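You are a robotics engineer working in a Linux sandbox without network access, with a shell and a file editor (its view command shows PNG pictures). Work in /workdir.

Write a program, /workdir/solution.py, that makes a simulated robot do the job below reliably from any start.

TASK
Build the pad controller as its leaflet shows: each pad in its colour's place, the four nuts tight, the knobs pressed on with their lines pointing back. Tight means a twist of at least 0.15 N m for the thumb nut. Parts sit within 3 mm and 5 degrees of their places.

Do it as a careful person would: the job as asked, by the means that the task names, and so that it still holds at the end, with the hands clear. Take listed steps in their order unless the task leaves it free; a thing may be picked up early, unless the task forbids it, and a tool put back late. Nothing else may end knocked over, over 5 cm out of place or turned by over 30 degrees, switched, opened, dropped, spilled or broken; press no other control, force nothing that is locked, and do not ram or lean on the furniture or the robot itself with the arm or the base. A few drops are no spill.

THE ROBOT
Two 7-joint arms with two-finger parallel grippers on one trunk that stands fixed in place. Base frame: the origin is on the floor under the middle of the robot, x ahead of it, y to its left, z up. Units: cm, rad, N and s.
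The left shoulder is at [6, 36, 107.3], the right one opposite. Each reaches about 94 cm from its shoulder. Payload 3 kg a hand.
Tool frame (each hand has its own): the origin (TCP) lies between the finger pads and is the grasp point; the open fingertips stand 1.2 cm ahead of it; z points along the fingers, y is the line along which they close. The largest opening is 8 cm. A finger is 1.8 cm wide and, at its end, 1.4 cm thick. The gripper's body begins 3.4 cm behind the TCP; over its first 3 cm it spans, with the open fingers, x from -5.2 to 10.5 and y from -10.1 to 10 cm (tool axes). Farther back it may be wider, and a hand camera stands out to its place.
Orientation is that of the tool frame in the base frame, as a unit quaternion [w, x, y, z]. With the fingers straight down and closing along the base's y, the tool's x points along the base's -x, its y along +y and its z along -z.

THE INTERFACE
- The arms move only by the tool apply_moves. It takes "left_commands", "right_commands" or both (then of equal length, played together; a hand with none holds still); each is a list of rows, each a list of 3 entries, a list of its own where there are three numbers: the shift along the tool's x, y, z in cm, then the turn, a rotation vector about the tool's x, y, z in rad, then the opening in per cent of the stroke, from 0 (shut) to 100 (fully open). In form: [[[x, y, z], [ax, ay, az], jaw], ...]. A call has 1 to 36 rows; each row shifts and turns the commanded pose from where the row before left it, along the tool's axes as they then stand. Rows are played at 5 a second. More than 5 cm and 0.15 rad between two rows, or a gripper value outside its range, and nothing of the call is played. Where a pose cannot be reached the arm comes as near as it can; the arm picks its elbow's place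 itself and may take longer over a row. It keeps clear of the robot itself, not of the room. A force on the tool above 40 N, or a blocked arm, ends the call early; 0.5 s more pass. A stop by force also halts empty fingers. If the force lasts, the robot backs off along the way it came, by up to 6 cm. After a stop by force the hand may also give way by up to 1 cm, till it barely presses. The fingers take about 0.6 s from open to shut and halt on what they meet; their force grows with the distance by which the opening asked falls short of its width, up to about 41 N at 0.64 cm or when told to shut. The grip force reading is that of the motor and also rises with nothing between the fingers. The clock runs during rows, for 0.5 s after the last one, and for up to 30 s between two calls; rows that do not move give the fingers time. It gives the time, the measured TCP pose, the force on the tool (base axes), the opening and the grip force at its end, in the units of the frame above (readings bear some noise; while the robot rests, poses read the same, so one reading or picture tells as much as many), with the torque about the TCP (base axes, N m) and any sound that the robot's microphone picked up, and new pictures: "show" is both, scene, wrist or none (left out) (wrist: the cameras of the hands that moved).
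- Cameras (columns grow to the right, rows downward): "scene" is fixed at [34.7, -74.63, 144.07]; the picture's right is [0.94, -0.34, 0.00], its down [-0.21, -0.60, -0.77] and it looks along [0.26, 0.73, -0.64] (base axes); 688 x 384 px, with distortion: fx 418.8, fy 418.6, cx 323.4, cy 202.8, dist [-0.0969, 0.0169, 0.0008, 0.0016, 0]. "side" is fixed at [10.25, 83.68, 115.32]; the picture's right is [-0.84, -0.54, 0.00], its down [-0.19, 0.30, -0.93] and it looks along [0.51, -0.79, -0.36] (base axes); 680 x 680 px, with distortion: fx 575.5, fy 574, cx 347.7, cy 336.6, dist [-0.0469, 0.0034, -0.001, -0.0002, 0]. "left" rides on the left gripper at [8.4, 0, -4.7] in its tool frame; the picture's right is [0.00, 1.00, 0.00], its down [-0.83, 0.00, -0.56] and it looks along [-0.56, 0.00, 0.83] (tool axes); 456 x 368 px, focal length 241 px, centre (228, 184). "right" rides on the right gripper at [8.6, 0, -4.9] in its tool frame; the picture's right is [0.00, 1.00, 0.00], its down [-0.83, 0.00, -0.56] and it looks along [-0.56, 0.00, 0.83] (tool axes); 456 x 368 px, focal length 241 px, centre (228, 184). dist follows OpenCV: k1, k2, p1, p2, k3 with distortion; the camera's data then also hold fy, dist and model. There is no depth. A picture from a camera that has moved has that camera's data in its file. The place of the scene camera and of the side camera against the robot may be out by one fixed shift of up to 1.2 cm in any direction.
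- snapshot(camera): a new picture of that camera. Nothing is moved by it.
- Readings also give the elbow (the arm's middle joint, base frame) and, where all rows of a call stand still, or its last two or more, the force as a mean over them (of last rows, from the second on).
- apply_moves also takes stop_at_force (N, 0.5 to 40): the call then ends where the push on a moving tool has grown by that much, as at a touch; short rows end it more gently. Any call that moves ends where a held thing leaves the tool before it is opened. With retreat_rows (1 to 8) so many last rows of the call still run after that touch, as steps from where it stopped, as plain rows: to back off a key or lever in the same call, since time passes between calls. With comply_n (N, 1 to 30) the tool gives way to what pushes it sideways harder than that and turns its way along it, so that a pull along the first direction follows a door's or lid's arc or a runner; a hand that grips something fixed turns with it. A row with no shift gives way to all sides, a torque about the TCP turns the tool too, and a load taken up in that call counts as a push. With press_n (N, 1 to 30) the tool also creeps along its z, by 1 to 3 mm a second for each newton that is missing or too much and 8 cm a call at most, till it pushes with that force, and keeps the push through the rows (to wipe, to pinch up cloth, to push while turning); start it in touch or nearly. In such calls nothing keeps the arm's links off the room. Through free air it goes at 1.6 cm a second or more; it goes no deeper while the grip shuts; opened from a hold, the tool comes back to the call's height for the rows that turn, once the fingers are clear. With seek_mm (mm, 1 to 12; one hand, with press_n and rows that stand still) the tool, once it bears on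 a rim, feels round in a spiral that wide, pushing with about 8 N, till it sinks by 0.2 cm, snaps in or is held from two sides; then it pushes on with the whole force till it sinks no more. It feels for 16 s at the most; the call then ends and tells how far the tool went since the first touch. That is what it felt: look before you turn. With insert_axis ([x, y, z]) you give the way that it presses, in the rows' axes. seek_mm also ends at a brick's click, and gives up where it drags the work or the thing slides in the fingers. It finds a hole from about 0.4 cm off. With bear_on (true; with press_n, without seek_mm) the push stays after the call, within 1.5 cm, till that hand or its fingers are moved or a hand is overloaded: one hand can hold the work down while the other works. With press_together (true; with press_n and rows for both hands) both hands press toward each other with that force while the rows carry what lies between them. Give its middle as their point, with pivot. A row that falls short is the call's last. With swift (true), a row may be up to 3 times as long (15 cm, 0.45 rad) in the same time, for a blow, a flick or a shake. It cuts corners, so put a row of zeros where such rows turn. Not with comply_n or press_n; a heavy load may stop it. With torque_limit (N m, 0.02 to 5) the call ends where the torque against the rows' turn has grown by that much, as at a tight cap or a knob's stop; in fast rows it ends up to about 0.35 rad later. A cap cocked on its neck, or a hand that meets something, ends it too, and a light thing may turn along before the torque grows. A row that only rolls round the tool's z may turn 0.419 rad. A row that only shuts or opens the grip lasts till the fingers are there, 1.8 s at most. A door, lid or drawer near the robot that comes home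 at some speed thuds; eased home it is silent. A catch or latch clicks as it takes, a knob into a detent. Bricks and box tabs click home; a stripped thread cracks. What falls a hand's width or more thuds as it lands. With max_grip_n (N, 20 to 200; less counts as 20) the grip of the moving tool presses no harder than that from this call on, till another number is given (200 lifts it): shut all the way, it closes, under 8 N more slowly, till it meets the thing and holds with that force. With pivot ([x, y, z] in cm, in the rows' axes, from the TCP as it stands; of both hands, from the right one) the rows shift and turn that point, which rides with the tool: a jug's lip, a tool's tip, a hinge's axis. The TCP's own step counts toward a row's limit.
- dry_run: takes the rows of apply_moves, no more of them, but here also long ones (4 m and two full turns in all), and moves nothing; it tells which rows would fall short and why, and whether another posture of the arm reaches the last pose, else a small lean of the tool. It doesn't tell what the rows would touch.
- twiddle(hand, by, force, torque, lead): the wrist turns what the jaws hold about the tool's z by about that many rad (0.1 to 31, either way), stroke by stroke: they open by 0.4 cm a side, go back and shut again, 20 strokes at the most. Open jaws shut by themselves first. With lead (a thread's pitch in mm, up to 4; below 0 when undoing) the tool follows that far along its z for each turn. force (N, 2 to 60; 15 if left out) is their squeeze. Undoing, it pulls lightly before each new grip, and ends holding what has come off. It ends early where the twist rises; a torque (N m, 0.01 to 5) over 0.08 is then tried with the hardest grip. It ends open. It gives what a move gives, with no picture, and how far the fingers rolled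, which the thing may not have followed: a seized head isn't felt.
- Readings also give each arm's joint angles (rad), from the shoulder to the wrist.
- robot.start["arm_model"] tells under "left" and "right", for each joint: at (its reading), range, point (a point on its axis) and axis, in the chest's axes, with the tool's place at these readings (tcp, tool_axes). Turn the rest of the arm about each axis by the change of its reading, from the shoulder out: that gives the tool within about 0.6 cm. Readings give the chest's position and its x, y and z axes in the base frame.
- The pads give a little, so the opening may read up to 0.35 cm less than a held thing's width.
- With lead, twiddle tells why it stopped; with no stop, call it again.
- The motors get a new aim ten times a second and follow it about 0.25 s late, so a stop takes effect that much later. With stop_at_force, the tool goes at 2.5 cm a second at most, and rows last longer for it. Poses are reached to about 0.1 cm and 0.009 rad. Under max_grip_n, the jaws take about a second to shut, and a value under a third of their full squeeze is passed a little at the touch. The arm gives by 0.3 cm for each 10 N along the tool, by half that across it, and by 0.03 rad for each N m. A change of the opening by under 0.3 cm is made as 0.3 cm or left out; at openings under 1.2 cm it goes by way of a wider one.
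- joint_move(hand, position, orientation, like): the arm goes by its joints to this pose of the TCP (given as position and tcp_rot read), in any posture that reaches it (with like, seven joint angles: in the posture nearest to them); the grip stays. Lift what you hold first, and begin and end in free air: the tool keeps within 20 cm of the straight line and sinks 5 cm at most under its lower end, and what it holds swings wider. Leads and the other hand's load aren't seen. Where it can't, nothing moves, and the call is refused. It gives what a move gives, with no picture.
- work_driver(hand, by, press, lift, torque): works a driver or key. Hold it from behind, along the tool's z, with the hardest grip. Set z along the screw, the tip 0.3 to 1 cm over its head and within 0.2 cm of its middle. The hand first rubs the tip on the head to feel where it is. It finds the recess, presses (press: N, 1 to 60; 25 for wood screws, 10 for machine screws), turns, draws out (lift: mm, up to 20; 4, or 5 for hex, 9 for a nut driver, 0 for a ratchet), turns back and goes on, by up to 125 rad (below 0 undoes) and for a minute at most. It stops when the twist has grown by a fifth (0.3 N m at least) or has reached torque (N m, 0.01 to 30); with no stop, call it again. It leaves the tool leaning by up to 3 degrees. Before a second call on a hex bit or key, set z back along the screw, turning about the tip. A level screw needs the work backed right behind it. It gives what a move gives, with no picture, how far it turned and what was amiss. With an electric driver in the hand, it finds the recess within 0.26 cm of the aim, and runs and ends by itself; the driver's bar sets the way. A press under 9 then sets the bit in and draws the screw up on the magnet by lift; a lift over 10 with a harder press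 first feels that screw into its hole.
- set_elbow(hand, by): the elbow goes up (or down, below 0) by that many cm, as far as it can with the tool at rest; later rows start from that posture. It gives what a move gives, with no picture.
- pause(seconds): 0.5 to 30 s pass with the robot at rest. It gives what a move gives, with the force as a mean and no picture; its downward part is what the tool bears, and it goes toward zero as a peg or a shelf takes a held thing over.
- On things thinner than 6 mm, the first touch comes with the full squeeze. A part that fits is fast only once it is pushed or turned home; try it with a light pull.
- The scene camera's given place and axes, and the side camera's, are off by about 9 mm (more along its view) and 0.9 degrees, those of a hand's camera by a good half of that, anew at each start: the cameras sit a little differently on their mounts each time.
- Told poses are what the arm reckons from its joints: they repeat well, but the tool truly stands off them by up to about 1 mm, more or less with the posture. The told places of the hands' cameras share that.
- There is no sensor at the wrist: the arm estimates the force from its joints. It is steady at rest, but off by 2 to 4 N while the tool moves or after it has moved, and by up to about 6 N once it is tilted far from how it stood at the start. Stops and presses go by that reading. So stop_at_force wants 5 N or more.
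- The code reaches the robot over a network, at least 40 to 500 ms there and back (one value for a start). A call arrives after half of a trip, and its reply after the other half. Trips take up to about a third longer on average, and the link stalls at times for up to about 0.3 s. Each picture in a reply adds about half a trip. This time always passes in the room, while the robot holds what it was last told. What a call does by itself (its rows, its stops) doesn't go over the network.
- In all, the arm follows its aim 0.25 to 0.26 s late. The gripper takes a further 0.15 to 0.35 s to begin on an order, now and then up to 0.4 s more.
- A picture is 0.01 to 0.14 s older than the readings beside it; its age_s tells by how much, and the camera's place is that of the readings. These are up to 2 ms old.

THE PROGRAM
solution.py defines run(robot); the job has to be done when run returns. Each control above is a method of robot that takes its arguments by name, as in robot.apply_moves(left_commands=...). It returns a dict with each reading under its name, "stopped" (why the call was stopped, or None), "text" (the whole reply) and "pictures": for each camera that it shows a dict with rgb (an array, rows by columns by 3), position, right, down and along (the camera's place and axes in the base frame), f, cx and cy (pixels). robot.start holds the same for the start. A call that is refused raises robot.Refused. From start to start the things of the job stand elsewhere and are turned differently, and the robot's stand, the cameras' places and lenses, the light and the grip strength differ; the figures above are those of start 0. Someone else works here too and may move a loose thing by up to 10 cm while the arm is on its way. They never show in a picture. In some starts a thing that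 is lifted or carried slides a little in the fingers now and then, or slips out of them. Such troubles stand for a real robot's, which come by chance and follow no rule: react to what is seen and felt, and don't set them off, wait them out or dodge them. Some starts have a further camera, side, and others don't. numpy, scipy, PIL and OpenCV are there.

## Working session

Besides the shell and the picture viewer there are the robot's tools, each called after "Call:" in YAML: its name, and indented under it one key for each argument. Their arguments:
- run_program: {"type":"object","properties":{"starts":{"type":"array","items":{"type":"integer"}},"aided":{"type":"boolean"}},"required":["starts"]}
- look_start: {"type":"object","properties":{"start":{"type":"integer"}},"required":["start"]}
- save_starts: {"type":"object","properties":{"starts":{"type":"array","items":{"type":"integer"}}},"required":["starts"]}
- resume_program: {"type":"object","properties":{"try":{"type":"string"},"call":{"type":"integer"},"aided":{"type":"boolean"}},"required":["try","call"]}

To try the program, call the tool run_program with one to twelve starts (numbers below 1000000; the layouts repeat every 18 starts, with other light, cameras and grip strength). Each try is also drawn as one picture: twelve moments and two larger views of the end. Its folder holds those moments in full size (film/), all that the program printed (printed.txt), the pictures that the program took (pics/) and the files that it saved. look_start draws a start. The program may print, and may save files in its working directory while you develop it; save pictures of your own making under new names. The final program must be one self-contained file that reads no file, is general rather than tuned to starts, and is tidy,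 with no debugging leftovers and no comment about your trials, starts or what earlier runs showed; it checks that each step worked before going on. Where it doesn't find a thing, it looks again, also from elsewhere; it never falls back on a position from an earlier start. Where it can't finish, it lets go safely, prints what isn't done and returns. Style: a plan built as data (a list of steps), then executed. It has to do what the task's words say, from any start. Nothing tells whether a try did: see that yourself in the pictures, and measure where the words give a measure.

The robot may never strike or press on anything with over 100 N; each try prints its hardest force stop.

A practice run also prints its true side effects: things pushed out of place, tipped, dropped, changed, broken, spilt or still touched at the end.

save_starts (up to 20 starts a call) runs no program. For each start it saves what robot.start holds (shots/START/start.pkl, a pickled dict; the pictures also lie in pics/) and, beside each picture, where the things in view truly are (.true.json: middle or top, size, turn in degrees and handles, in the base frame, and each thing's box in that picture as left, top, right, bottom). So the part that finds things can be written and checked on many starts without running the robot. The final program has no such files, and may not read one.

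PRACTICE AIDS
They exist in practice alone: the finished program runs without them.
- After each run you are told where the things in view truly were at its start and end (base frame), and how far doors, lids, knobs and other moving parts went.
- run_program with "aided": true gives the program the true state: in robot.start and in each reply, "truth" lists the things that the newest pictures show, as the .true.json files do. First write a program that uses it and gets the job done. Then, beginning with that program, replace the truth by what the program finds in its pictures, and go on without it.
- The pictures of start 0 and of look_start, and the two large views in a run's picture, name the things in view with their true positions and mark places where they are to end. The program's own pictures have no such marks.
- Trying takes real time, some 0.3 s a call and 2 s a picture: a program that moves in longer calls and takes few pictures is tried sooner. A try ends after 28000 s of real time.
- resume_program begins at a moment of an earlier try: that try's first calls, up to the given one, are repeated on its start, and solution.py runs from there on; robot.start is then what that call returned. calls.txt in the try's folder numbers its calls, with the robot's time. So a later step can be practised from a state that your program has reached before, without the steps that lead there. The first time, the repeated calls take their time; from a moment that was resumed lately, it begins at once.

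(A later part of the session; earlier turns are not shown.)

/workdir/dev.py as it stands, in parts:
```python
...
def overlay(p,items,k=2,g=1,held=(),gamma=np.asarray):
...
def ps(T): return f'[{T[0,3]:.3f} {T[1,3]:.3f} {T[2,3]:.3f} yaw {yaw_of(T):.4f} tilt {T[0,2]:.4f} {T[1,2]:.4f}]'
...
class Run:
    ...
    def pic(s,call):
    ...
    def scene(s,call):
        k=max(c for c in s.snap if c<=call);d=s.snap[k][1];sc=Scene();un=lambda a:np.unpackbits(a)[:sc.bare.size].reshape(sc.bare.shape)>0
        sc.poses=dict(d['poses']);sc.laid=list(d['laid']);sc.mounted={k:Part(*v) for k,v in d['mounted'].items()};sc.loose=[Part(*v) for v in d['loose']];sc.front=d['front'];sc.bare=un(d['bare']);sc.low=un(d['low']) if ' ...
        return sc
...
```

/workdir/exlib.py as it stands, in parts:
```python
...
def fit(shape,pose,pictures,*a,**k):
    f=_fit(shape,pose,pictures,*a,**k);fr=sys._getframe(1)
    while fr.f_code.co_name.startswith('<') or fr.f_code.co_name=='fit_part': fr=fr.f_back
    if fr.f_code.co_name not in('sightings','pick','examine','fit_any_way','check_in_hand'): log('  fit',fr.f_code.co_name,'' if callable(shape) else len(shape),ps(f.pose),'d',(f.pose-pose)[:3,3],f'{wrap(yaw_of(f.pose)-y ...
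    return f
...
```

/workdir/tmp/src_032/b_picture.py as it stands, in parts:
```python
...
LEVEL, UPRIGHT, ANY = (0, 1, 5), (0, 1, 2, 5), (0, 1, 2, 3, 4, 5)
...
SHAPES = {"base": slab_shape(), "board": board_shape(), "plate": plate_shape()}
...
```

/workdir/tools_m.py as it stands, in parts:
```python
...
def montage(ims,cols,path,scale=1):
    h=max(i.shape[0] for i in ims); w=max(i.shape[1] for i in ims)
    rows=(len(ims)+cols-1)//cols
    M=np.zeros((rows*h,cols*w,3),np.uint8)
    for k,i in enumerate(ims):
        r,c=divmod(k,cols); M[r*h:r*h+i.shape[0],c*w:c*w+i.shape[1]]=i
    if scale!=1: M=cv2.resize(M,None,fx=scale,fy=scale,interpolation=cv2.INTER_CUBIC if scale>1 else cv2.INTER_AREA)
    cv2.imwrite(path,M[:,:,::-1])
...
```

Call:
run_program:
  starts: [54,55,56,57,58,59,60,63,65,68,70,71]
  aided: true

```text
start 54: the program ran to its end; ended at 1299 s after 626 calls; force stops 0; side effects: none; picture: runs/033_start54/film.png
truly, at the start (base frame, cm): pad circuit board middle [68.9, 32.8, 77.3], turned 7.0 degrees; face plate middle [67.0, -17.7, 76.1], turned 176.0 degrees; yellow drum pad middle [61.4, 3.8, 74.7], turned -79.0 degrees; purple drum pad middle [57.6, 12.1, 74.7], turned 33.0 degrees; purple drum pad middle [48.4, -8.2, 74.7], turned -61.0 degrees; blue drum pad middle [50.4, 7.8, 74.7], turned 64.0 degrees; red drum pad middle [51.0, 20.0, 74.7], turned -24.0 degrees; yellow drum pad middle [55.3, 1.3, 74.7], turned 98.0 degrees; red drum pad middle [58.7, -4.9, 74.7], turned -67.0 degrees; blue drum pad middle [57.4, 19.2, 74.7], turned 116.0 degrees; thumb nut middle [59.3, -33.4, 74.7], turned -135.0 degrees; thumb nut middle [65.3, -38.5, 74.7], turned 54.0 degrees; thumb nut middle [53.2, -37.6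, 74.7], turned 56.0 degrees; thumb nut middle [71.3, -30.8, 74.7], turned 43.0 degrees; black knob middle [55.3, 44.5, 74.9], turned -83.0 degrees; black knob middle [68.9, 46.0, 74.9], turned -67.0 degrees
truly, at the end (base frame, cm): pad circuit board middle [68.1, 8.1, 76.9], turned -90.0 degrees; face plate middle [67.0, -17.7, 76.1], turned 176.0 degrees; yellow drum pad middle [52.2, 27.0, 74.7], turned -75.0 degrees; purple drum pad middle [68.1, 10.3, 76.5], turned 90.0 degrees; purple drum pad middle [68.1, 5.9, 76.5], turned 180.0 degrees; blue drum pad middle [68.1, 1.5, 76.5], turned 90.0 degrees; red drum pad middle [63.8, 14.7, 76.5], turned -90.0 degrees; yellow drum pad middle [68.2, 14.7, 76.5], turned 0.0 degrees; red drum pad middle [63.7, 5.9, 76.5], turned -90.0 degrees; blue drum pad middle [63.5, 1.5, 76.7], turned 91.0 degrees; thumb nut middle [59.3, -33.4, 74.7], turned -135.0 degrees; thumb nut middle [65.3, -38.5, 74.7], turned 54.0 degrees; thumb nut middle [53.2, -37.6, 74.7], turned 56.0 degrees; thumb nut middle [71.3, -30.8, 74.7], turned 43.0 degrees; black knob middle [55.3, 44.5, 74.9], turned -83.0 degrees; black knob middle [68.9, 46.0, 74.9], turned -67.0 degrees
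bring the base within reach: the purple has slipped out of the fingers
lay the board on the base: the board has slipped out of the fingers
lay the board on the base: the board has slipped out of the fingers
seat pad 3: the purple has slipped out of the fingers
seat pad 7: the red has slipped out of the fingers
seat pad 8: a blue pad doesn't sit in its pocket
seat pad 8: the fingers didn't close on the blue
seat pad 8: the fingers didn't close on the blue
seat pad 8: the fingers didn't close on the blue
seat pad 8: the fingers didn't close on the blue
seat pad 8: the fingers didn't close on the blue
seat pad 8: the fingers didn't close on the blue
seat pad 8: the fingers didn't close on the blue
Not done: seat pad 8; seat pad 6; lay the face plate over the pads; tighten nut 1; tighten nut 4; tighten nut 2; tighten nut 3; press on knob 1; press on knob 2; press on knob 3
calls 626 pics 164 sim 1299.0 real 979 cpu 59

start 55: the program ran to its end; ended at 2505 s after 1250 calls; force stops 0; side effects: none; picture: runs/033_start55/film.png
truly, at the start (base frame, cm): pad circuit board middle [67.0, 18.3, 77.3], turned 4.0 degrees; face plate middle [64.0, -30.0, 76.1], turned -179.0 degrees; yellow drum pad middle [57.1, -10.6, 74.7], turned -99.0 degrees; purple drum pad middle [45.9, 17.8, 74.7], turned 109.0 degrees; purple drum pad middle [46.5, -14.5, 74.7], turned -59.0 degrees; blue drum pad middle [55.0, 5.0, 74.7], turned 43.0 degrees; red drum pad middle [43.6, -27.4, 74.7], turned 107.0 degrees; yellow drum pad middle [57.3, -4.6, 74.7], turned -98.0 degrees; red drum pad middle [53.2, -16.9, 74.7], turned -80.0 degrees; blue drum pad middle [45.4, -0.6, 74.7], turned -125.0 degrees; thumb nut middle [48.9, -41.5, 74.7], turned 145.0 degrees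; thumb nut middle [48.2, -36.7, 74.7], turned -108.0 degrees; thumb nut middle [55.6, -41.3, 74.7], turned -66.0 degrees; thumb nut middle [81.2, -31.8, 74.7], turned -96.0 degrees; black knob middle [48.6, 27.8, 74.9], turned -33.0 degrees; black knob middle [53.4, 33.0, 74.9], turned -138.0 degrees
truly, at the end (base frame, cm): pad circuit board middle [66.7, -7.1, 76.9], turned -91.0 degrees; face plate middle [66.7, -7.1, 76.6], turned -91.0 degrees; yellow drum pad middle [62.3, -4.8, 76.5], turned -91.0 degrees; purple drum pad middle [66.7, -9.3, 76.5], turned 89.0 degrees; purple drum pad middle [66.8, -4.9, 76.5], turned -1.0 degrees; blue drum pad middle [62.3, -13.6, 76.5], turned -91.0 degrees; red drum pad middle [62.3, -9.2, 76.5], turned 89.0 degrees; yellow drum pad middle [66.8, -0.5, 76.5], turned 179.0 degrees; red drum pad middle [62.4, -0.4, 76.5], turned -1.0 degrees; blue drum pad middle [66.7, -13.7, 76.5], turned -1.0 degrees; thumb nut middle [61.8, 4.1, 77.5], turned 118.0 degrees; thumb nut middle [61.5, -18.1, 77.5], turned 62.0 degrees; thumb nut middle [71.5, -18.2, 77.5], turned 125.0 degrees; thumb nut middle [71.8, 4.0, 77.5], turned 175.0 degrees; black knob middle [71.6, -12.4, 77.7], turned -90.0 degrees; black knob middle [71.6, -7.2, 77.7], turned -89.0 degrees
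bring the base within reach: the base isn't to be found
bring the base within reach: the base isn't to be found
bring the base within reach: the base isn't to be found
bring the base within reach: the base isn't to be found
bring the base within reach: the base isn't to be found
lay the board on the base: the base isn't to be found
seat pad 4: the blue has slipped out of the fingers
lay the face plate over the pads: the plate has slipped out of the fingers
press on knob 2: the knob has slipped out of the fingers
The controller is built.
calls 1250 pics 227 sim 2504.8 real 2374 cpu 89

start 56: the program ran to its end; ended at 1970 s after 960 calls; force stops 0; side effects: none; picture: runs/033_start56/film.png
truly, at the start (base frame, cm): pad circuit board middle [58.5, 13.7, 77.3], turned 5.0 degrees; face plate middle [58.9, -39.1, 76.1], turned -179.0 degrees; yellow drum pad middle [45.8, -10.5, 74.7], turned -94.0 degrees; purple drum pad middle [40.8, 16.3, 74.7], turned -153.0 degrees; purple drum pad middle [50.4, -22.8, 74.7], turned -6.0 degrees; blue drum pad middle [48.6, -28.4, 74.7], turned -88.0 degrees; red drum pad middle [37.4, -14.7, 74.7], turned -81.0 degrees; yellow drum pad middle [42.0, -0.5, 74.7], turned -35.0 degrees; red drum pad middle [50.1, -3.4, 74.7], turned -66.0 degrees; blue drum pad middle [52.1, -12.6, 74.7], turned 131.0 degrees; thumb nut middle [47.8, -49.8, 74.7], turned -157.0 degrees; thumb nut middle [41.0, -23.9, 74.7], turned 24.0 degrees; thumb nut middle [42.0, -56.1, 74.7], turned -174.0 degrees; thumb nut middle [76.3, -54.7, 74.7], turned 68.0 degrees; black knob middle [44.3, 26.2, 74.9], turned -70.0 degrees; black knob middle [49.6, 27.7, 74.9], turned -108.0 degrees
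truly, at the end (base frame, cm): pad circuit board middle [59.1, -12.0, 76.9], turned -90.0 degrees; face plate middle [58.9, -39.1, 76.1], turned -179.0 degrees; yellow drum pad middle [59.1, -5.4, 76.5], turned -90.0 degrees; purple drum pad middle [55.5, -13.5, 76.8], turned 50.0 degrees; purple drum pad middle [59.1, -9.8, 76.5], turned 0.0 degrees; blue drum pad middle [42.4, -29.5, 74.7], turned -89.0 degrees; red drum pad middle [37.4, -14.7, 74.7], turned -81.0 degrees; yellow drum pad middle [42.0, -0.5, 74.7], turned -35.0 degrees; red drum pad middle [42.2, 10.4, 74.7], turned -15.0 degrees; blue drum pad middle [40.3, -6.5, 74.7], turned 139.0 degrees; thumb nut middle [47.8, -49.8, 74.7], turned -157.0 degrees; thumb nut middle [41.0, -23.9, 74.7], turned 24.0 degrees; thumb nut middle [42.0, -56.1, 74.7], turned -174.0 degrees; thumb nut middle [76.3, -54.7, 74.7], turned 68.0 degrees; black knob middle [44.3, 26.2, 74.9], turned -70.0 degrees; black knob middle [49.6, 27.7, 74.9], turned -108.0 degrees
bring the base within reach: the blue has slipped out of the fingers
lay the board on the base: the board has slipped out of the fingers
seat pad 1: the yellow has slipped out of the fingers
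seat pad 3: the purple has slipped out of the fingers
seat pad 3: the purple has slipped out of the fingers
seat pad 3: it found no way there; nothing moved
seat pad 3: the purple has slipped out of the fingers
seat pad 3: the fingers didn't close on the purple
seat pad 3: it found no way there; nothing moved
seat pad 3: it found no way there; nothing moved
seat pad 3: it found no way there; nothing moved
Not done: seat pad 3; seat pad 4; seat pad 5; seat pad 7; seat pad 8; seat pad 6; lay the face plate over the pads; tighten nut 1; tighten nut 4; tighten nut 2; tighten nut 3; press on knob 1; press on knob 2; press on knob 3
calls 960 pics 233 sim 1970.3 real 1432 cpu 94

start 57: the program ran to its end; ended at 2409 s after 1208 calls; force stops 0; side effects: none; picture: runs/033_start57/film.png
truly, at the start (base frame, cm): pad circuit board middle [61.2, 21.0, 77.3], turned -2.0 degrees; face plate middle [64.1, -26.6, 76.1], turned -180.0 degrees; yellow drum pad middle [50.9, -7.9, 74.7], turned -106.0 degrees; purple drum pad middle [50.6, 9.3, 74.7], turned -130.0 degrees; purple drum pad middle [39.8, -16.3, 74.7], turned -81.0 degrees; blue drum pad middle [46.2, 3.0, 74.7], turned 166.0 degrees; red drum pad middle [39.8, 25.1, 74.7], turned 119.0 degrees; yellow drum pad middle [42.8, 31.6, 74.7], turned 12.0 degrees; red drum pad middle [46.5, -14.4, 74.7], turned 119.0 degrees; blue drum pad middle [43.8, 9.4, 74.7], turned 163.0 degrees; thumb nut middle [43.0, -24.8, 74.7], turned -95.0 degrees; thumb nut middle [76.7, -42.9, 74.7], turned 12.0 degrees; thumb nut middle [45.2, -20.2, 74.7], turned 147.0 degrees; thumb nut middle [56.2, -48.2, 74.7], turned 17.0 degrees; black knob middle [43.4, 37.9, 74.9], turned -45.0 degrees; black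 knob middle [56.5, 36.2, 74.9], turned -151.0 degrees
truly, at the end (base frame, cm): pad circuit board middle [60.6, -2.0, 76.9], turned -90.0 degrees; face plate middle [60.5, -1.9, 76.6], turned -90.0 degrees; yellow drum pad middle [60.6, 4.6, 76.5], turned 179.0 degrees; purple drum pad middle [60.6, 0.2, 76.5], turned 180.0 degrees; purple drum pad middle [60.5, -4.2, 76.5], turned -1.0 degrees; blue drum pad middle [60.5, -8.6, 76.5], turned 180.0 degrees; red drum pad middle [56.2, -4.2, 76.5], turned -90.0 degrees; yellow drum pad middle [56.2, 0.3, 76.5], turned 0.0 degrees; red drum pad middle [56.2, 4.7, 76.5], turned 180.0 degrees; blue drum pad middle [56.1, -8.5, 76.5], turned 180.0 degrees; thumb nut middle [55.5, -13.0, 77.5], turned -123.0 degrees; thumb nut middle [65.5, -13.1, 77.5], turned -148.0 degrees; thumb nut middle [65.6, 9.1, 77.5], turned 92.0 degrees; thumb nut middle [55.6, 9.2, 77.5], turned -66.0 degrees; black knob middle [65.4, -7.2, 77.7], turned -91.0 degrees; black knob middle [65.5, -2.0, 77.7], turned -92.0 degrees
lay the board on the base: the board has slipped out of the fingers
seat pad 4: the blue has slipped out of the fingers
seat pad 7: the red has slipped out of the fingers
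lay the face plate over the pads: the plate has slipped out of the fingers
tighten nut 3: the nut has slipped out of the fingers
press on knob 3: the knob has slipped out of the fingers
The controller is built.
calls 1208 pics 205 sim 2409.3 real 2265 cpu 69

start 58: the program ran to its end; ended at 5334 s after 2430 calls; force stops 0; side effects: none; picture: runs/033_start58/film.png
truly, at the start (base frame, cm): pad circuit board middle [72.5, 28.0, 77.3], turned 0.0 degrees; face plate middle [74.1, -27.2, 76.1], turned -176.0 degrees; yellow drum pad middle [65.9, 4.9, 74.7], turned 49.0 degrees; purple drum pad middle [54.9, 18.1, 74.7], turned -68.0 degrees; purple drum pad middle [56.7, -2.8, 74.7], turned -75.0 degrees; blue drum pad middle [55.2, 26.4, 74.7], turned -81.0 degrees; red drum pad middle [57.3, -33.7, 74.7], turned -77.0 degrees; yellow drum pad middle [56.9, -20.2, 74.7], turned -92.0 degrees; red drum pad middle [64.6, -3.3, 74.7], turned -65.0 degrees; blue drum pad middle [64.0, 13.6, 74.7], turned 66.0 degrees; thumb nut middle [64.6, -13.2, 74.7], turned -15.0 degrees; thumb nut middle [54.9, -24.8, 74.7], turned -82.0 degrees; thumb nut middle [66.8, -45.5, 74.7], turned 34.0 degrees; thumb nut middle [76.5, -41.5, 74.7], turned -62.0 degrees; black knob middle [56.4, 33.1, 74.9], turned 116.0 degrees; black knob middle [81.9, 43.8, 74.9], turned 26.0 degrees
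truly, at the end (base frame, cm): pad circuit board middle [69.6, 3.0, 76.9], turned -90.0 degrees; face plate middle [74.1, -27.2, 76.1], turned -176.0 degrees; yellow drum pad middle [69.6, 9.6, 76.5], turned -90.0 degrees; purple drum pad middle [68.7, 20.6, 74.7], turned 180.0 degrees; purple drum pad middle [69.6, 5.2, 76.5], turned 180.0 degrees; blue drum pad middle [55.2, 26.4, 74.7], turned -81.0 degrees; red drum pad middle [57.3, -33.7, 74.7], turned -77.0 degrees; yellow drum pad middle [56.9, -20.2, 74.7], turned -92.0 degrees; red drum pad middle [55.0, -10.0, 74.7], turned -61.0 degrees; blue drum pad middle [55.3, 11.8, 74.7], turned 59.0 degrees; thumb nut middle [64.6, -13.2, 74.7], turned -15.0 degrees; thumb nut middle [54.9, -24.8, 74.7], turned -82.0 degrees; thumb nut middle [66.8, -45.5, 74.7], turned 34.0 degrees; thumb nut middle [76.5, -41.5, 74.7], turned -62.0 degrees; black knob middle [56.4, 33.1, 74.9], turned 116.0 degrees; black knob middle [81.9, 43.8, 74.9], turned 26.0 degrees
lay the board on the base: the board has slipped out of the fingers
seat pad 2: the purple has slipped out of the fingers
seat pad 3: the purple has slipped out of the fingers
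seat pad 3: the purple isn't as it was seen
seat pad 3: no purple could be taken up as it is needed
seat pad 3: no purple could be taken up as it is needed
seat pad 3: no purple could be taken up as it is needed
seat pad 3: no purple could be taken up as it is needed
seat pad 3: no purple could be taken up as it is needed
seat pad 3: no purple could be taken up as it is needed
Not done: seat pad 3; seat pad 4; seat pad 5; seat pad 7; seat pad 8; seat pad 6; lay the face plate over the pads; tighten nut 1; tighten nut 4; tighten nut 2; tighten nut 3; press on knob 1; press on knob 2; press on knob 3
calls 2430 pics 541 sim 5334.2 real 3559 cpu 215

start 59: the program ran to its end; ended at 5419 s after 2255 calls; force stops 0; side effects: none; picture: runs/033_start59/film.png
truly, at the start (base frame, cm): pad circuit board middle [73.8, 32.6, 77.3], turned -5.0 degrees; face plate middle [75.1, -19.1, 76.1], turned -178.0 degrees; yellow drum pad middle [58.5, 12.8, 74.7], turned -177.0 degrees; purple drum pad middle [62.3, 3.8, 74.7], turned 12.0 degrees; purple drum pad middle [57.4, -15.2, 74.7], turned 20.0 degrees; blue drum pad middle [65.7, 15.1, 74.7], turned -106.0 degrees; red drum pad middle [54.4, 1.7, 74.7], turned -179.0 degrees; yellow drum pad middle [55.1, 35.0, 74.7], turned -65.0 degrees; red drum pad middle [62.9, -3.3, 74.7], turned -110.0 degrees; blue drum pad middle [53.2, 16.2, 74.7], turned 87.0 degrees; thumb nut middle [63.8, -30.3, 74.7], turned -93.0 degrees; thumb nut middle [55.6, -28.8, 74.7], turned 70.0 degrees; thumb nut middle [73.2, -32.5, 74.7], turned -137.0 degrees; thumb nut middle [86.7, -31.0, 74.7], turned 46.0 degrees; black knob middle [57.8, 46.4, 74.9], turned -15.0 degrees; black knob middle [74.7, 46.7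, 74.9], turned 94.0 degrees
truly, at the end (base frame, cm): pad circuit board middle [68.1, 8.0, 76.9], turned -90.0 degrees; face plate middle [68.1, 8.0, 76.6], turned -90.0 degrees; yellow drum pad middle [68.0, 14.6, 76.5], turned 90.0 degrees; purple drum pad middle [68.1, 10.2, 76.5], turned 0.0 degrees; purple drum pad middle [68.1, 5.8, 76.5], turned 0.0 degrees; blue drum pad middle [63.7, 1.4, 76.5], turned -90.0 degrees; red drum pad middle [63.6, 14.5, 76.5], turned -180.0 degrees; yellow drum pad middle [63.6, 10.1, 76.5], turned -180.0 degrees; red drum pad middle [63.7, 5.7, 76.5], turned -180.0 degrees; blue drum pad middle [68.1, 1.4, 76.5], turned 90.0 degrees; thumb nut middle [73.0, 19.1, 77.5], turned -149.0 degrees; thumb nut middle [73.2, -3.1, 77.5], turned 26.0 degrees; thumb nut middle [63.0, 19.0, 77.5], turned 11.0 degrees; thumb nut middle [63.2, -3.2, 77.5], turned -9.0 degrees; black knob middle [73.0, 8.0, 77.7], turned -90.0 degrees; black knob middle [72.9, 13.2, 77.7], turned -89.0 degrees
bring the base within reach: the red has slipped out of the fingers
lay the board on the base: the board has slipped out of the fingers
seat pad 3: the purple has slipped out of the fingers
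seat pad 6: the yellow has slipped out of the fingers
seat pad 6: no yellow could be taken up as it is needed
seat pad 6: the yellow has slipped out of the fingers
tighten nut 4: the nut has slipped out of the fingers
tighten nut 4: the nut has slipped out of the fingers
tighten nut 2: it found no way there; nothing moved
tighten nut 2: it found no way there; nothing moved
tighten nut 2: the nut has slipped out of the fingers
tighten nut 3: the nut has slipped out of the fingers
tighten nut 3: no nut could be taken up as it is needed
press on knob 1: the knob has slipped out of the fingers
press on knob 3: the knob has slipped out of the fingers
The controller is built.
calls 2255 pics 545 sim 5418.7 real 4080 cpu 151

start 60: the program ran to its end; ended at 9403 s after 4831 calls; force stops 0; side effects: none; picture: runs/033_start60/film.png
truly, at the start (base frame, cm): pad circuit board middle [76.1, 25.9, 77.3], turned -2.0 degrees; face plate middle [74.6, -21.0, 76.1], turned -176.0 degrees; yellow drum pad middle [64.2, -3.6, 74.7], turned -86.0 degrees; purple drum pad middle [58.8, 34.9, 74.7], turned -85.0 degrees; purple drum pad middle [62.3, -35.6, 74.7], turned -102.0 degrees; blue drum pad middle [59.0, 8.7, 74.7], turned -1.0 degrees; red drum pad middle [55.6, 22.3, 74.7], turned -180.0 degrees; yellow drum pad middle [53.3, 8.3, 74.7], turned -63.0 degrees; red drum pad middle [54.0, -19.0, 74.7], turned 72.0 degrees; blue drum pad middle [67.0, 6.2, 74.7], turned 10.0 degrees; thumb nut middle [55.9, -0.6, 74.7], turned -3.0 degrees; thumb nut middle [57.0, -12.4, 74.7], turned -78.0 degrees; thumb nut middle [70.6, -34.8, 74.7], turned 46.0 degrees; thumb nut middle [82.6, -34.7, 74.7], turned 71.0 degrees; black knob middle [55.0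, 28.0, 74.9], turned 63.0 degrees; black knob middle [64.5, 38.5, 74.9], turned -132.0 degrees
truly, at the end (base frame, cm): pad circuit board middle [69.7, 3.2, 76.9], turned -90.0 degrees; face plate middle [69.7, 3.2, 76.6], turned -90.0 degrees; yellow drum pad middle [65.2, 5.4, 76.5], turned -90.0 degrees; purple drum pad middle [69.6, 5.4, 76.5], turned 180.0 degrees; purple drum pad middle [69.6, 1.0, 76.5], turned 0.0 degrees; blue drum pad middle [69.6, -3.4, 76.5], turned -90.0 degrees; red drum pad middle [65.3, 9.8, 76.5], turned -90.0 degrees; yellow drum pad middle [69.7, 9.8, 76.5], turned -90.0 degrees; red drum pad middle [65.2, 0.9, 76.5], turned 90.0 degrees; blue drum pad middle [65.3, -3.4, 76.5], turned 0.0 degrees; thumb nut middle [66.2, 7.5, 77.6], turned 0.0 degrees; thumb nut middle [74.7, 14.2, 77.5], turned -60.0 degrees; thumb nut middle [64.6, -8.0, 77.5], turned 33.0 degrees; thumb nut middle [74.6, -8.0, 77.5], turned 3.0 degrees; black knob middle [55.0, 28.0, 74.9], turned 63.0 degrees; black knob middle [64.5, 38.5, 74.9], turned -132.0 degrees
lay the board on the base: the board has slipped out of the fingers
seat pad 2: the purple has slipped out of the fingers
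seat pad 5: the red has slipped out of the fingers
lay the face plate over the pads: the plate has slipped out of the fingers
tighten nut 1: the nut has slipped out of the fingers
tighten nut 3: no nut could be taken up as it is needed
tighten nut 3: no nut could be taken up as it is needed
tighten nut 3: no nut could be taken up as it is needed
tighten nut 3: no nut could be taken up as it is needed
tighten nut 3: no nut could be taken up as it is needed
tighten nut 3: no nut could be taken up as it is needed
tighten nut 3: no nut could be taken up as it is needed
tighten nut 3: no nut is to be found
Not done: tighten nut 3; press on knob 1; press on knob 2; press on knob 3
calls 4831 pics 1845 sim 9402.7 real 6140 cpu 226

start 63: the program ran to its end; ended at 1333 s after 669 calls; force stops 0; side effects: none; picture: runs/033_start63/film.png
truly, at the start (base frame, cm): pad circuit board middle [67.6, 17.8, 77.3], turned 9.0 degrees; face plate middle [66.9, -36.0, 76.1], turned -179.0 degrees; yellow drum pad middle [56.0, -11.7, 74.7], turned -71.0 degrees; purple drum pad middle [59.5, -1.6, 74.7], turned -115.0 degrees; purple drum pad middle [58.1, -18.4, 74.7], turned -131.0 degrees; blue drum pad middle [51.6, -1.3, 74.7], turned -174.0 degrees; red drum pad middle [51.9, -19.5, 74.7], turned 74.0 degrees; yellow drum pad middle [49.1, 9.0, 74.7], turned 95.0 degrees; red drum pad middle [48.8, -12.2, 74.7], turned 149.0 degrees; blue drum pad middle [49.9, 19.4, 74.7], turned 167.0 degrees; thumb nut middle [49.4, -46.0, 74.7], turned -13.0 degrees; thumb nut middle [61.6, -12.3, 74.7], turned 127.0 degrees; thumb nut middle [56.7, -48.8, 74.7], turned 14.0 degrees; thumb nut middle [74.8, -51.4, 74.7], turned -13.0 degrees; black knob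 middle [57.9, 32.8, 74.9], turned -84.0 degrees; black knob middle [62.2, 33.3, 74.9], turned -148.0 degrees
truly, at the end (base frame, cm): pad circuit board middle [68.6, -6.6, 76.9], turned -90.0 degrees; face plate middle [68.6, -6.6, 77.0], turned -90.0 degrees; yellow drum pad middle [68.6, 0.0, 76.5], turned 180.0 degrees; purple drum pad middle [68.6, -4.4, 76.5], turned -90.0 degrees; purple drum pad middle [68.6, -8.8, 76.5], turned 90.0 degrees; blue drum pad middle [68.6, -13.2, 76.5], turned -90.0 degrees; red drum pad middle [64.2, -8.8, 76.5], turned 90.0 degrees; yellow drum pad middle [64.2, -4.4, 76.5], turned 90.0 degrees; red drum pad middle [64.5, 0.0, 76.5], turned -1.0 degrees; blue drum pad middle [64.2, -13.2, 76.5], turned 180.0 degrees; thumb nut middle [49.4, -46.0, 74.7], turned -13.0 degrees; thumb nut middle [49.6, -25.3, 74.7], turned 123.0 degrees; thumb nut middle [56.7, -48.8, 74.7], turned 14.0 degrees; thumb nut middle [74.8, -51.4, 74.7], turned -13.0 degrees; black knob middle [57.9, 32.8, 74.9], turned -84.0 degrees; black knob middle [62.2, 33.3, 74.9], turned -148.0 degrees
lay the board on the base: the board has slipped out of the fingers
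seat pad 3: the purple has slipped out of the fingers
seat pad 4: the blue has slipped out of the fingers
lay the face plate over the pads: the plate has slipped out of the fingers
lay the face plate over the pads: the plate doesn't lie flat on the base
lay the face plate over the pads: the fingers didn't close on the plate
lay the face plate over the pads: the fingers didn't close on the plate
lay the face plate over the pads: the fingers didn't close on the plate
lay the face plate over the pads: the fingers didn't close on the plate
lay the face plate over the pads: the fingers didn't close on the plate
lay the face plate over the pads: the fingers didn't close on the plate
Not done: lay the face plate over the pads; tighten nut 1; tighten nut 4; tighten nut 2; tighten nut 3; press on knob 1; press on knob 2; press on knob 3
calls 669 pics 154 sim 1332.9 real 1100 cpu 76

start 65: the program ran to its end; ended at 8003 s after 3197 calls; force stops 0; side effects: none; picture: runs/033_start65/film.png
truly, at the start (base frame, cm): pad circuit board middle [68.9, 17.3, 77.3], turned 3.0 degrees; face plate middle [67.6, -32.6, 76.1], turned -179.0 degrees; yellow drum pad middle [53.2, -46.6, 74.7], turned 117.0 degrees; purple drum pad middle [51.0, 5.2, 74.7], turned 108.0 degrees; purple drum pad middle [50.7, -21.5, 74.7], turned 175.0 degrees; blue drum pad middle [60.6, 3.0, 74.7], turned 133.0 degrees; red drum pad middle [57.6, -15.4, 74.7], turned -61.0 degrees; yellow drum pad middle [53.7, -2.5, 74.7], turned 10.0 degrees; red drum pad middle [59.5, -4.6, 74.7], turned 100.0 degrees; blue drum pad middle [51.7, 32.7, 74.7], turned -101.0 degrees; thumb nut middle [62.7, -20.0, 74.7], turned 64.0 degrees; thumb nut middle [65.6, -46.7, 74.7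], turned -175.0 degrees; thumb nut middle [50.8, -34.1, 74.7], turned 122.0 degrees; thumb nut middle [87.9, -37.3, 74.7], turned 84.0 degrees; black knob middle [52.6, 26.5, 74.9], turned -45.0 degrees; black knob middle [61.7, 31.8, 74.9], turned -166.0 degrees
truly, at the end (base frame, cm): pad circuit board middle [57.8, -7.0, 76.9], turned -57.0 degrees; face plate middle [57.9, -7.0, 76.6], turned -57.0 degrees; yellow drum pad middle [54.2, -1.5, 76.5], turned -147.0 degrees; purple drum pad middle [56.6, -5.2, 76.5], turned -147.0 degrees; purple drum pad middle [59.0, -8.8, 76.5], turned -147.0 degrees; blue drum pad middle [61.4, -12.5, 76.5], turned -57.0 degrees; red drum pad middle [50.5, -3.9, 76.5], turned 33.0 degrees; yellow drum pad middle [53.0, -7.6, 76.5], turned 33.0 degrees; red drum pad middle [55.4, -11.2, 76.5], turned 123.0 degrees; blue drum pad middle [57.8, -14.9, 76.5], turned -57.0 degrees; thumb nut middle [56.0, 5.1, 77.5], turned 65.0 degrees; thumb nut middle [68.1, -13.5, 77.5], turned 36.0 degrees; thumb nut middle [59.7, -19.0, 77.5], turned 47.0 degrees; thumb nut middle [54.8, -11.0, 78.0], turned 70.0 degrees; black knob middle [52.6, 26.5, 74.9], turned -45.0 degrees; black knob middle [61.7, 31.8, 74.9], turned -166.0 degrees
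lay the board on the base: the board has slipped out of the fingers
seat pad 1: the yellow isn't as it was seen
seat pad 2: the purple has slipped out of the fingers
seat pad 4: the blue has slipped out of the fingers
seat pad 5: the red has slipped out of the fingers
seat pad 6: the yellow has slipped out of the fingers
lay the face plate over the pads: the plate has slipped out of the fingers
tighten nut 1: the nut has slipped out of the fingers
tighten nut 3: the nut has slipped out of the fingers
tighten nut 3: no nut could be taken up as it is needed
tighten nut 3: no nut could be taken up as it is needed
tighten nut 3: no nut could be taken up as it is needed
tighten nut 3: no nut could be taken up as it is needed
tighten nut 3: no nut could be taken up as it is needed
tighten nut 3: no nut could be taken up as it is needed
tighten nut 3: no nut could be taken up as it is needed
Not done: tighten nut 3; press on knob 1; press on knob 2; press on knob 3
calls 3197 pics 1086 sim 8003.2 real 5141 cpu 183

start 68: the program ran to its end; ended at 2176 s after 1102 calls; force stops 0; side effects: pad nut4 is still touched; picture: runs/033_start68/film.png
truly, at the start (base frame, cm): pad circuit board middle [62.5, 23.0, 77.3], turned 0.0 degrees; face plate middle [62.0, -27.0, 76.1], turned 176.0 degrees; yellow drum pad middle [47.0, 7.3, 74.7], turned 8.0 degrees; purple drum pad middle [45.1, 26.2, 74.7], turned -111.0 degrees; purple drum pad middle [51.5, -14.1, 74.7], turned 144.0 degrees; blue drum pad middle [47.3, -0.9, 74.7], turned 68.0 degrees; red drum pad middle [43.4, -12.6, 74.7], turned 140.0 degrees; yellow drum pad middle [56.9, -5.0, 74.7], turned -2.0 degrees; red drum pad middle [50.4, -7.6, 74.7], turned -16.0 degrees; blue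 drum pad middle [54.3, 6.4, 74.7], turned 48.0 degrees; thumb nut middle [54.4, -44.2, 74.7], turned 120.0 degrees; thumb nut middle [44.6, -29.3, 74.7], turned 168.0 degrees; thumb nut middle [60.7, -39.7, 74.7], turned -177.0 degrees; thumb nut middle [88.3, -21.7, 74.7], turned 134.0 degrees; black knob middle [51.7, 36.5, 74.9], turned 66.0 degrees; black knob middle [61.4, 36.2, 74.9], turned -134.0 degrees
truly, at the end (base frame, cm): pad circuit board middle [66.0, -1.9, 76.9], turned -90.0 degrees; face plate middle [66.0, -1.9, 76.6], turned -90.0 degrees; yellow drum pad middle [66.0, 4.7, 76.5], turned 90.0 degrees; purple drum pad middle [66.0, -4.1, 76.5], turned -90.0 degrees; purple drum pad middle [66.0, 0.3, 76.5], turned 180.0 degrees; blue drum pad middle [66.0, -8.5, 76.5], turned 90.0 degrees; red drum pad middle [61.6, -4.2, 76.5], turned -180.0 degrees; yellow drum pad middle [61.6, 0.3, 76.5], turned 0.0 degrees; red drum pad middle [61.6, 4.7, 76.5], turned -90.0 degrees; blue drum pad middle [61.7, -8.5, 76.5], turned 90.0 degrees; thumb nut middle [71.1, -13.0, 77.5], turned -30.0 degrees; thumb nut middle [71.0, 9.2, 77.5], turned -148.0 degrees; thumb nut middle [61.1, -13.0, 77.5], turned -137.0 degrees; thumb nut middle [42.0, -13.8, 95.2], turned 139.0 degrees; black knob middle [51.7, 36.5, 74.9], turned 66.0 degrees; black knob middle [61.4, 36.2, 74.9], turned -134.0 degrees
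bring the base within reach: the blue has slipped out of the fingers
lay the board on the base: the board has slipped out of the fingers
lay the board on the base: the board has slipped out of the fingers
lay the board on the base: the board has slipped out of the fingers
seat pad 1: the yellow has slipped out of the fingers
seat pad 2: the purple has slipped out of the fingers
seat pad 2: the purple has slipped out of the fingers
seat pad 3: the purple has slipped out of the fingers
seat pad 5: the red has slipped out of the fingers
seat pad 7: the red has slipped out of the fingers
tighten nut 4: the nut has slipped out of the fingers
tighten nut 3: the nut has slipped out of the fingers
tighten nut 3: it found no way there; nothing moved
tighten nut 3: it found no way there; nothing moved
tighten nut 3: it found no way there; nothing moved
tighten nut 3: it found no way there; nothing moved
tighten nut 3: it found no way there; nothing moved
tighten nut 3: it found no way there; nothing moved
tighten nut 3: it found no way there; nothing moved
Not done: tighten nut 3; press on knob 1; press on knob 2; press on knob 3
calls 1102 pics 223 sim 2176.1 real 1949 cpu 78

start 70: the program ran to its end; ended at 2337 s after 1097 calls; force stops 0; side effects: none; picture: runs/033_start70/film.png
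truly, at the start (base frame, cm): pad circuit board middle [63.0, 28.0, 77.3], turned 0.0 degrees; face plate middle [64.9, -24.9, 76.1], turned -178.0 degrees; yellow drum pad middle [53.3, -3.2, 74.7], turned -18.0 degrees; purple drum pad middle [44.9, 13.9, 74.7], turned -133.0 degrees; purple drum pad middle [45.7, -13.5, 74.7], turned 9.0 degrees; blue drum pad middle [55.7, 4.1, 74.7], turned 23.0 degrees; red drum pad middle [44.4, -3.2, 74.7], turned -23.0 degrees; yellow drum pad middle [45.5, 24.5, 74.7], turned -129.0 degrees; red drum pad middle [52.3, -11.9, 74.7], turned 62.0 degrees; blue drum pad middle [55.1, 13.5, 74.7], turned -22.0 degrees; thumb nut middle [45.5, -28.9, 74.7], turned 0.0 degrees; thumb nut middle [48.8, -20.2, 74.7], turned 23.0 degrees; thumb nut middle [60.7, -38.6, 74.7], turned 16.0 degrees; thumb nut middle [70.9, -42.1, 74.7], turned 141.0 degrees; black knob middle [48.3, 39.4, 74.9], turned 41.0 degrees; black knob middle [60.6, 40.2, 74.9], turned -143.0 degrees
truly, at the end (base frame, cm): pad circuit board middle [65.6, 3.0, 76.9], turned -89.0 degrees; face plate middle [65.6, 3.0, 76.6], turned -89.0 degrees; yellow drum pad middle [65.6, 9.6, 76.5], turned -89.0 degrees; purple drum pad middle [65.6, 5.2, 76.5], turned -89.0 degrees; purple drum pad middle [65.7, 0.8, 76.5], turned 91.0 degrees; blue drum pad middle [61.3, -3.6, 76.5], turned -90.0 degrees; red drum pad middle [61.2, 9.5, 76.5], turned 1.0 degrees; yellow drum pad middle [61.2, 5.1, 76.5], turned -89.0 degrees; red drum pad middle [61.3, 0.7, 76.5], turned 91.0 degrees; blue drum pad middle [65.7, -3.6, 76.5], turned -179.0 degrees; thumb nut middle [60.7, -8.2, 77.5], turned 108.0 degrees; thumb nut middle [70.5, 14.1, 77.5], turned -26.0 degrees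; thumb nut middle [70.7, -8.1, 77.5], turned -110.0 degrees; thumb nut middle [60.5, 14.0, 77.5], turned -57.0 degrees; black knob middle [70.5, 3.0, 77.7], turned -91.0 degrees; black knob middle [70.5, 8.2, 77.7], turned -90.0 degrees
bring the base within reach: the blue has slipped out of the fingers
lay the board on the base: the board has slipped out of the fingers
seat pad 4: the blue isn't as it was seen
lay the face plate over the pads: the plate has slipped out of the fingers
tighten nut 1: the nut has slipped out of the fingers
press on knob 3: the knob has slipped out of the fingers
The controller is built.
calls 1097 pics 179 sim 2336.6 real 2287 cpu 61

start 71: the program ran to its end; ended at 4275 s after 1971 calls; force stops 0; side effects: none; picture: runs/033_start71/film.png
truly, at the start (base frame, cm): pad circuit board middle [78.0, 17.4, 77.3], turned 2.0 degrees; face plate middle [80.1, -36.5, 76.1], turned 174.0 degrees; yellow drum pad middle [67.3, -6.7, 74.7], turned 23.0 degrees; purple drum pad middle [57.5, 11.4, 74.7], turned 61.0 degrees; purple drum pad middle [58.1, -23.8, 74.7], turned 171.0 degrees; blue drum pad middle [56.5, 1.8, 74.7], turned 17.0 degrees; red drum pad middle [56.6, -16.1, 74.7], turned -54.0 degrees; yellow drum pad middle [56.7, -3.6, 74.7], turned -97.0 degrees; red drum pad middle [66.6, -24.4, 74.7], turned 9.0 degrees; blue drum pad middle [62.4, -0.6, 74.7], turned -161.0 degrees; thumb nut middle [62.1, -43.0, 74.7], turned 164.0 degrees; thumb nut middle [63.3, -15.3, 74.7], turned 33.0 degrees; thumb nut middle [65.3, -48.1, 74.7], turned -115.0 degrees; thumb nut middle [89.9, -14.0, 74.7], turned -141.0 degrees; black knob middle [55.6, 25.6, 74.9], turned -31.0 degrees; black knob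 middle [65.3, 30.2, 74.9], turned -152.0 degrees
truly, at the end (base frame, cm): pad circuit board middle [69.0, -7.1, 76.9], turned -90.0 degrees; face plate middle [80.1, -36.5, 76.1], turned 174.0 degrees; yellow drum pad middle [56.0, 18.7, 74.7], turned 29.0 degrees; purple drum pad middle [68.9, -4.9, 76.5], turned 91.0 degrees; purple drum pad middle [69.0, -9.3, 76.5], turned -90.0 degrees; blue drum pad middle [56.5, 1.8, 74.7], turned 17.0 degrees; red drum pad middle [58.3, -7.1, 75.6], turned -124.0 degrees; yellow drum pad middle [68.9, -0.5, 76.5], turned -89.0 degrees; red drum pad middle [64.5, -0.6, 76.5], turned 91.0 degrees; blue drum pad middle [69.0, -13.7, 76.5], turned 90.0 degrees; thumb nut middle [62.1, -43.0, 74.7], turned 164.0 degrees; thumb nut middle [62.6, -22.9, 74.7], turned 37.0 degrees; thumb nut middle [65.3, -48.1, 74.7], turned -115.0 degrees; thumb nut middle [89.9, -14.0, 74.7], turned -141.0 degrees; black knob middle [55.6, 25.6, 74.9], turned -31.0 degrees; black knob middle [65.3, 30.2, 74.9], turned -152.0 degrees
bring the base within reach: the nut has slipped out of the fingers
bring the base within reach: the blue isn't as it was seen
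bring the base within reach: the base isn't to be found
lay the board on the base: the board has slipped out of the fingers
seat pad 5: the red has slipped out of the fingers
seat pad 7: the red has slipped out of the fingers
seat pad 7: no red could be taken up as it is needed
seat pad 7: it found no way there; nothing moved
seat pad 7: it found no way there; nothing moved
seat pad 7: the red has slipped out of the fingers
seat pad 7: no red could be taken up as it is needed
seat pad 7: the red has slipped out of the fingers
seat pad 7: the red has slipped out of the fingers
Not done: seat pad 7; seat pad 8; seat pad 6; lay the face plate over the pads; tighten nut 1; tighten nut 4; tighten nut 2; tighten nut 3; press on knob 1; press on knob 2; press on knob 3
calls 1971 pics 461 sim 4274.6 real 3019 cpu 180
```

```bash
cd /workdir; grep "fit measure\|== bring\|> drag" runs/033_start55/log.txt | head -12 | cut -c1-140; echo; grep "fit measure\|== bring\|> drag" runs/033_start71/log.txt | head -8 | cut -c1-140; for r in runs/032* runs/033*; do grep "fit measure 112" $r/log.txt | awk '{printf "%s ", $(NF-1)}' | cut -c1-60; echo; done | paste - - - | tr -s ' ' ; python - <<'E'
from dev import *
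r=Run('033_start55');cs=[c for c in r.pics if r.pics[c]['tag']=='look<measure'][:3];print(cs)
sc=r.scene(cs[0]);P=[r.pic(c) for c in cs]
f=fit(SHAPES['base'],sc.poses['base'],P,LEVEL,(8,6,4,3,2),tone=hues);print(ps(f.pose),f.share)
montage([overlay(p,[(SHAPES['base'],f.pose)],2,2.0,gamma=hues)[::-1,::-1] for p in P[:2]],2,'tmp/m1.png',0.8)
E
```

```text
  37 == bring the base within reach 92.8
  99   fit measure 112 [68.275 -7.122 75.600 y-1.576 t0.000 0.000] d [-0.113 -0.165  0.   ] -0.012 share 0.58 97
 105   fit measure 112 [68.275 -7.166 75.600 y-1.577 t0.000 0.000] d [ 0.025 -0.166  0.   ] -0.006 share 0.57 96
 105 == bring the base within reach 231.0
 115   fit measure 112 [68.285 -7.171 75.600 y-1.574 t0.000 0.000] d [ 0.035 -0.171  0.   ] -0.004 share 0.57 95
 121   fit measure 112 [68.274 -7.122 75.600 y-1.575 t0.000 0.000] d [ 0.024 -0.122  0.   ] -0.004 share 0.54 91
 121 == bring the base within reach 277.4
 131   fit measure 112 [68.284 -7.179 75.600 y-1.576 t0.000 0.000] d [ 0.034 -0.179  0.   ] -0.006 share 0.57 95
 137   fit measure 112 [68.286 -7.125 75.600 y-1.577 t0.000 0.000] d [ 0.036 -0.125  0.   ] -0.007 share 0.57 96
 137 == bring the base within reach 322.9
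 147   fit measure 112 [68.285 -7.134 75.600 y-1.577 t0.000 0.000] d [ 0.035 -0.134  0.   ] -0.006 share 0.57 95
 153   fit measure 112 [68.289 -7.138 75.600 y-1.575 t0.000 0.000] d [ 0.039 -0.138  0.   ] -0.004 share 0.57 96

  39 == bring the base within reach 104.4
  60 == bring the base within reach 147.7
  99 == bring the base within reach 220.8
 134   fit measure 112 [78.225 -7.050 75.600 y-1.567 t0.000 0.000] d [-0.174 -0.042  0.   ] 0.004 share 0.55 92
 140   fit measure 112 [78.209 -7.053 75.600 y-1.566 t0.000 0.000] d [ 0.209 -0.053  0.   ] 0.004 share 0.55 93
 140 == bring the base within reach 316.1
 150   fit measure 112 [78.263 -7.086 75.600 y-1.565 t0.000 0.000] d [ 0.263 -0.086  0.   ] 0.006 share 0.55 93
 156   fit measure 112 [78.167 -7.077 75.600 y-1.570 t0.000 0.000] d [ 0.167 -0.077  0.   ] 0.000 share 0.61 103
0.81 0.70 0.74 		0.83 0.74 0.75 
	0.70 0.64 0.64 0.62 	
0.68 0.66 0.75 		0.68 0.66 0.71 
	0.84 0.79 0.87 	
0.85 0.82 0.81 		0.73 0.70 0.80 
	0.73 0.79 0.73 	
0.74 0.70 0.70 		0.70 0.61 0.65 
	0.68 0.71 0.71 	
0.71 0.76 0.80 0.79 		0.58 0.57 0.57 0.54 0.57 0.57 0.57 0.57 0.56 0.55 0.54 0.61 
	0.61 0.60 0.65 0.65 0.61 	
0.73 0.76 0.69 0.72 		0.79 0.80 0.80 0.73 
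	0.77 0.83 0.79 0.82 	
0.71 0.70 0.72 0.74 		0.62 0.74 0.73 0.72 
	0.77 0.65 0.71 0.69 	
0.73 0.69 0.68 0.69 0.71 		0.68 0.73 0.71 0.61 
	0.55 0.55 0.55 0.61 0.66 0.64 0.66 	
[95, 97, 99]
[68.275 -7.122 75.600 yaw -1.5756 tilt 0.0000 0.0000] 0.5773809523809523
```

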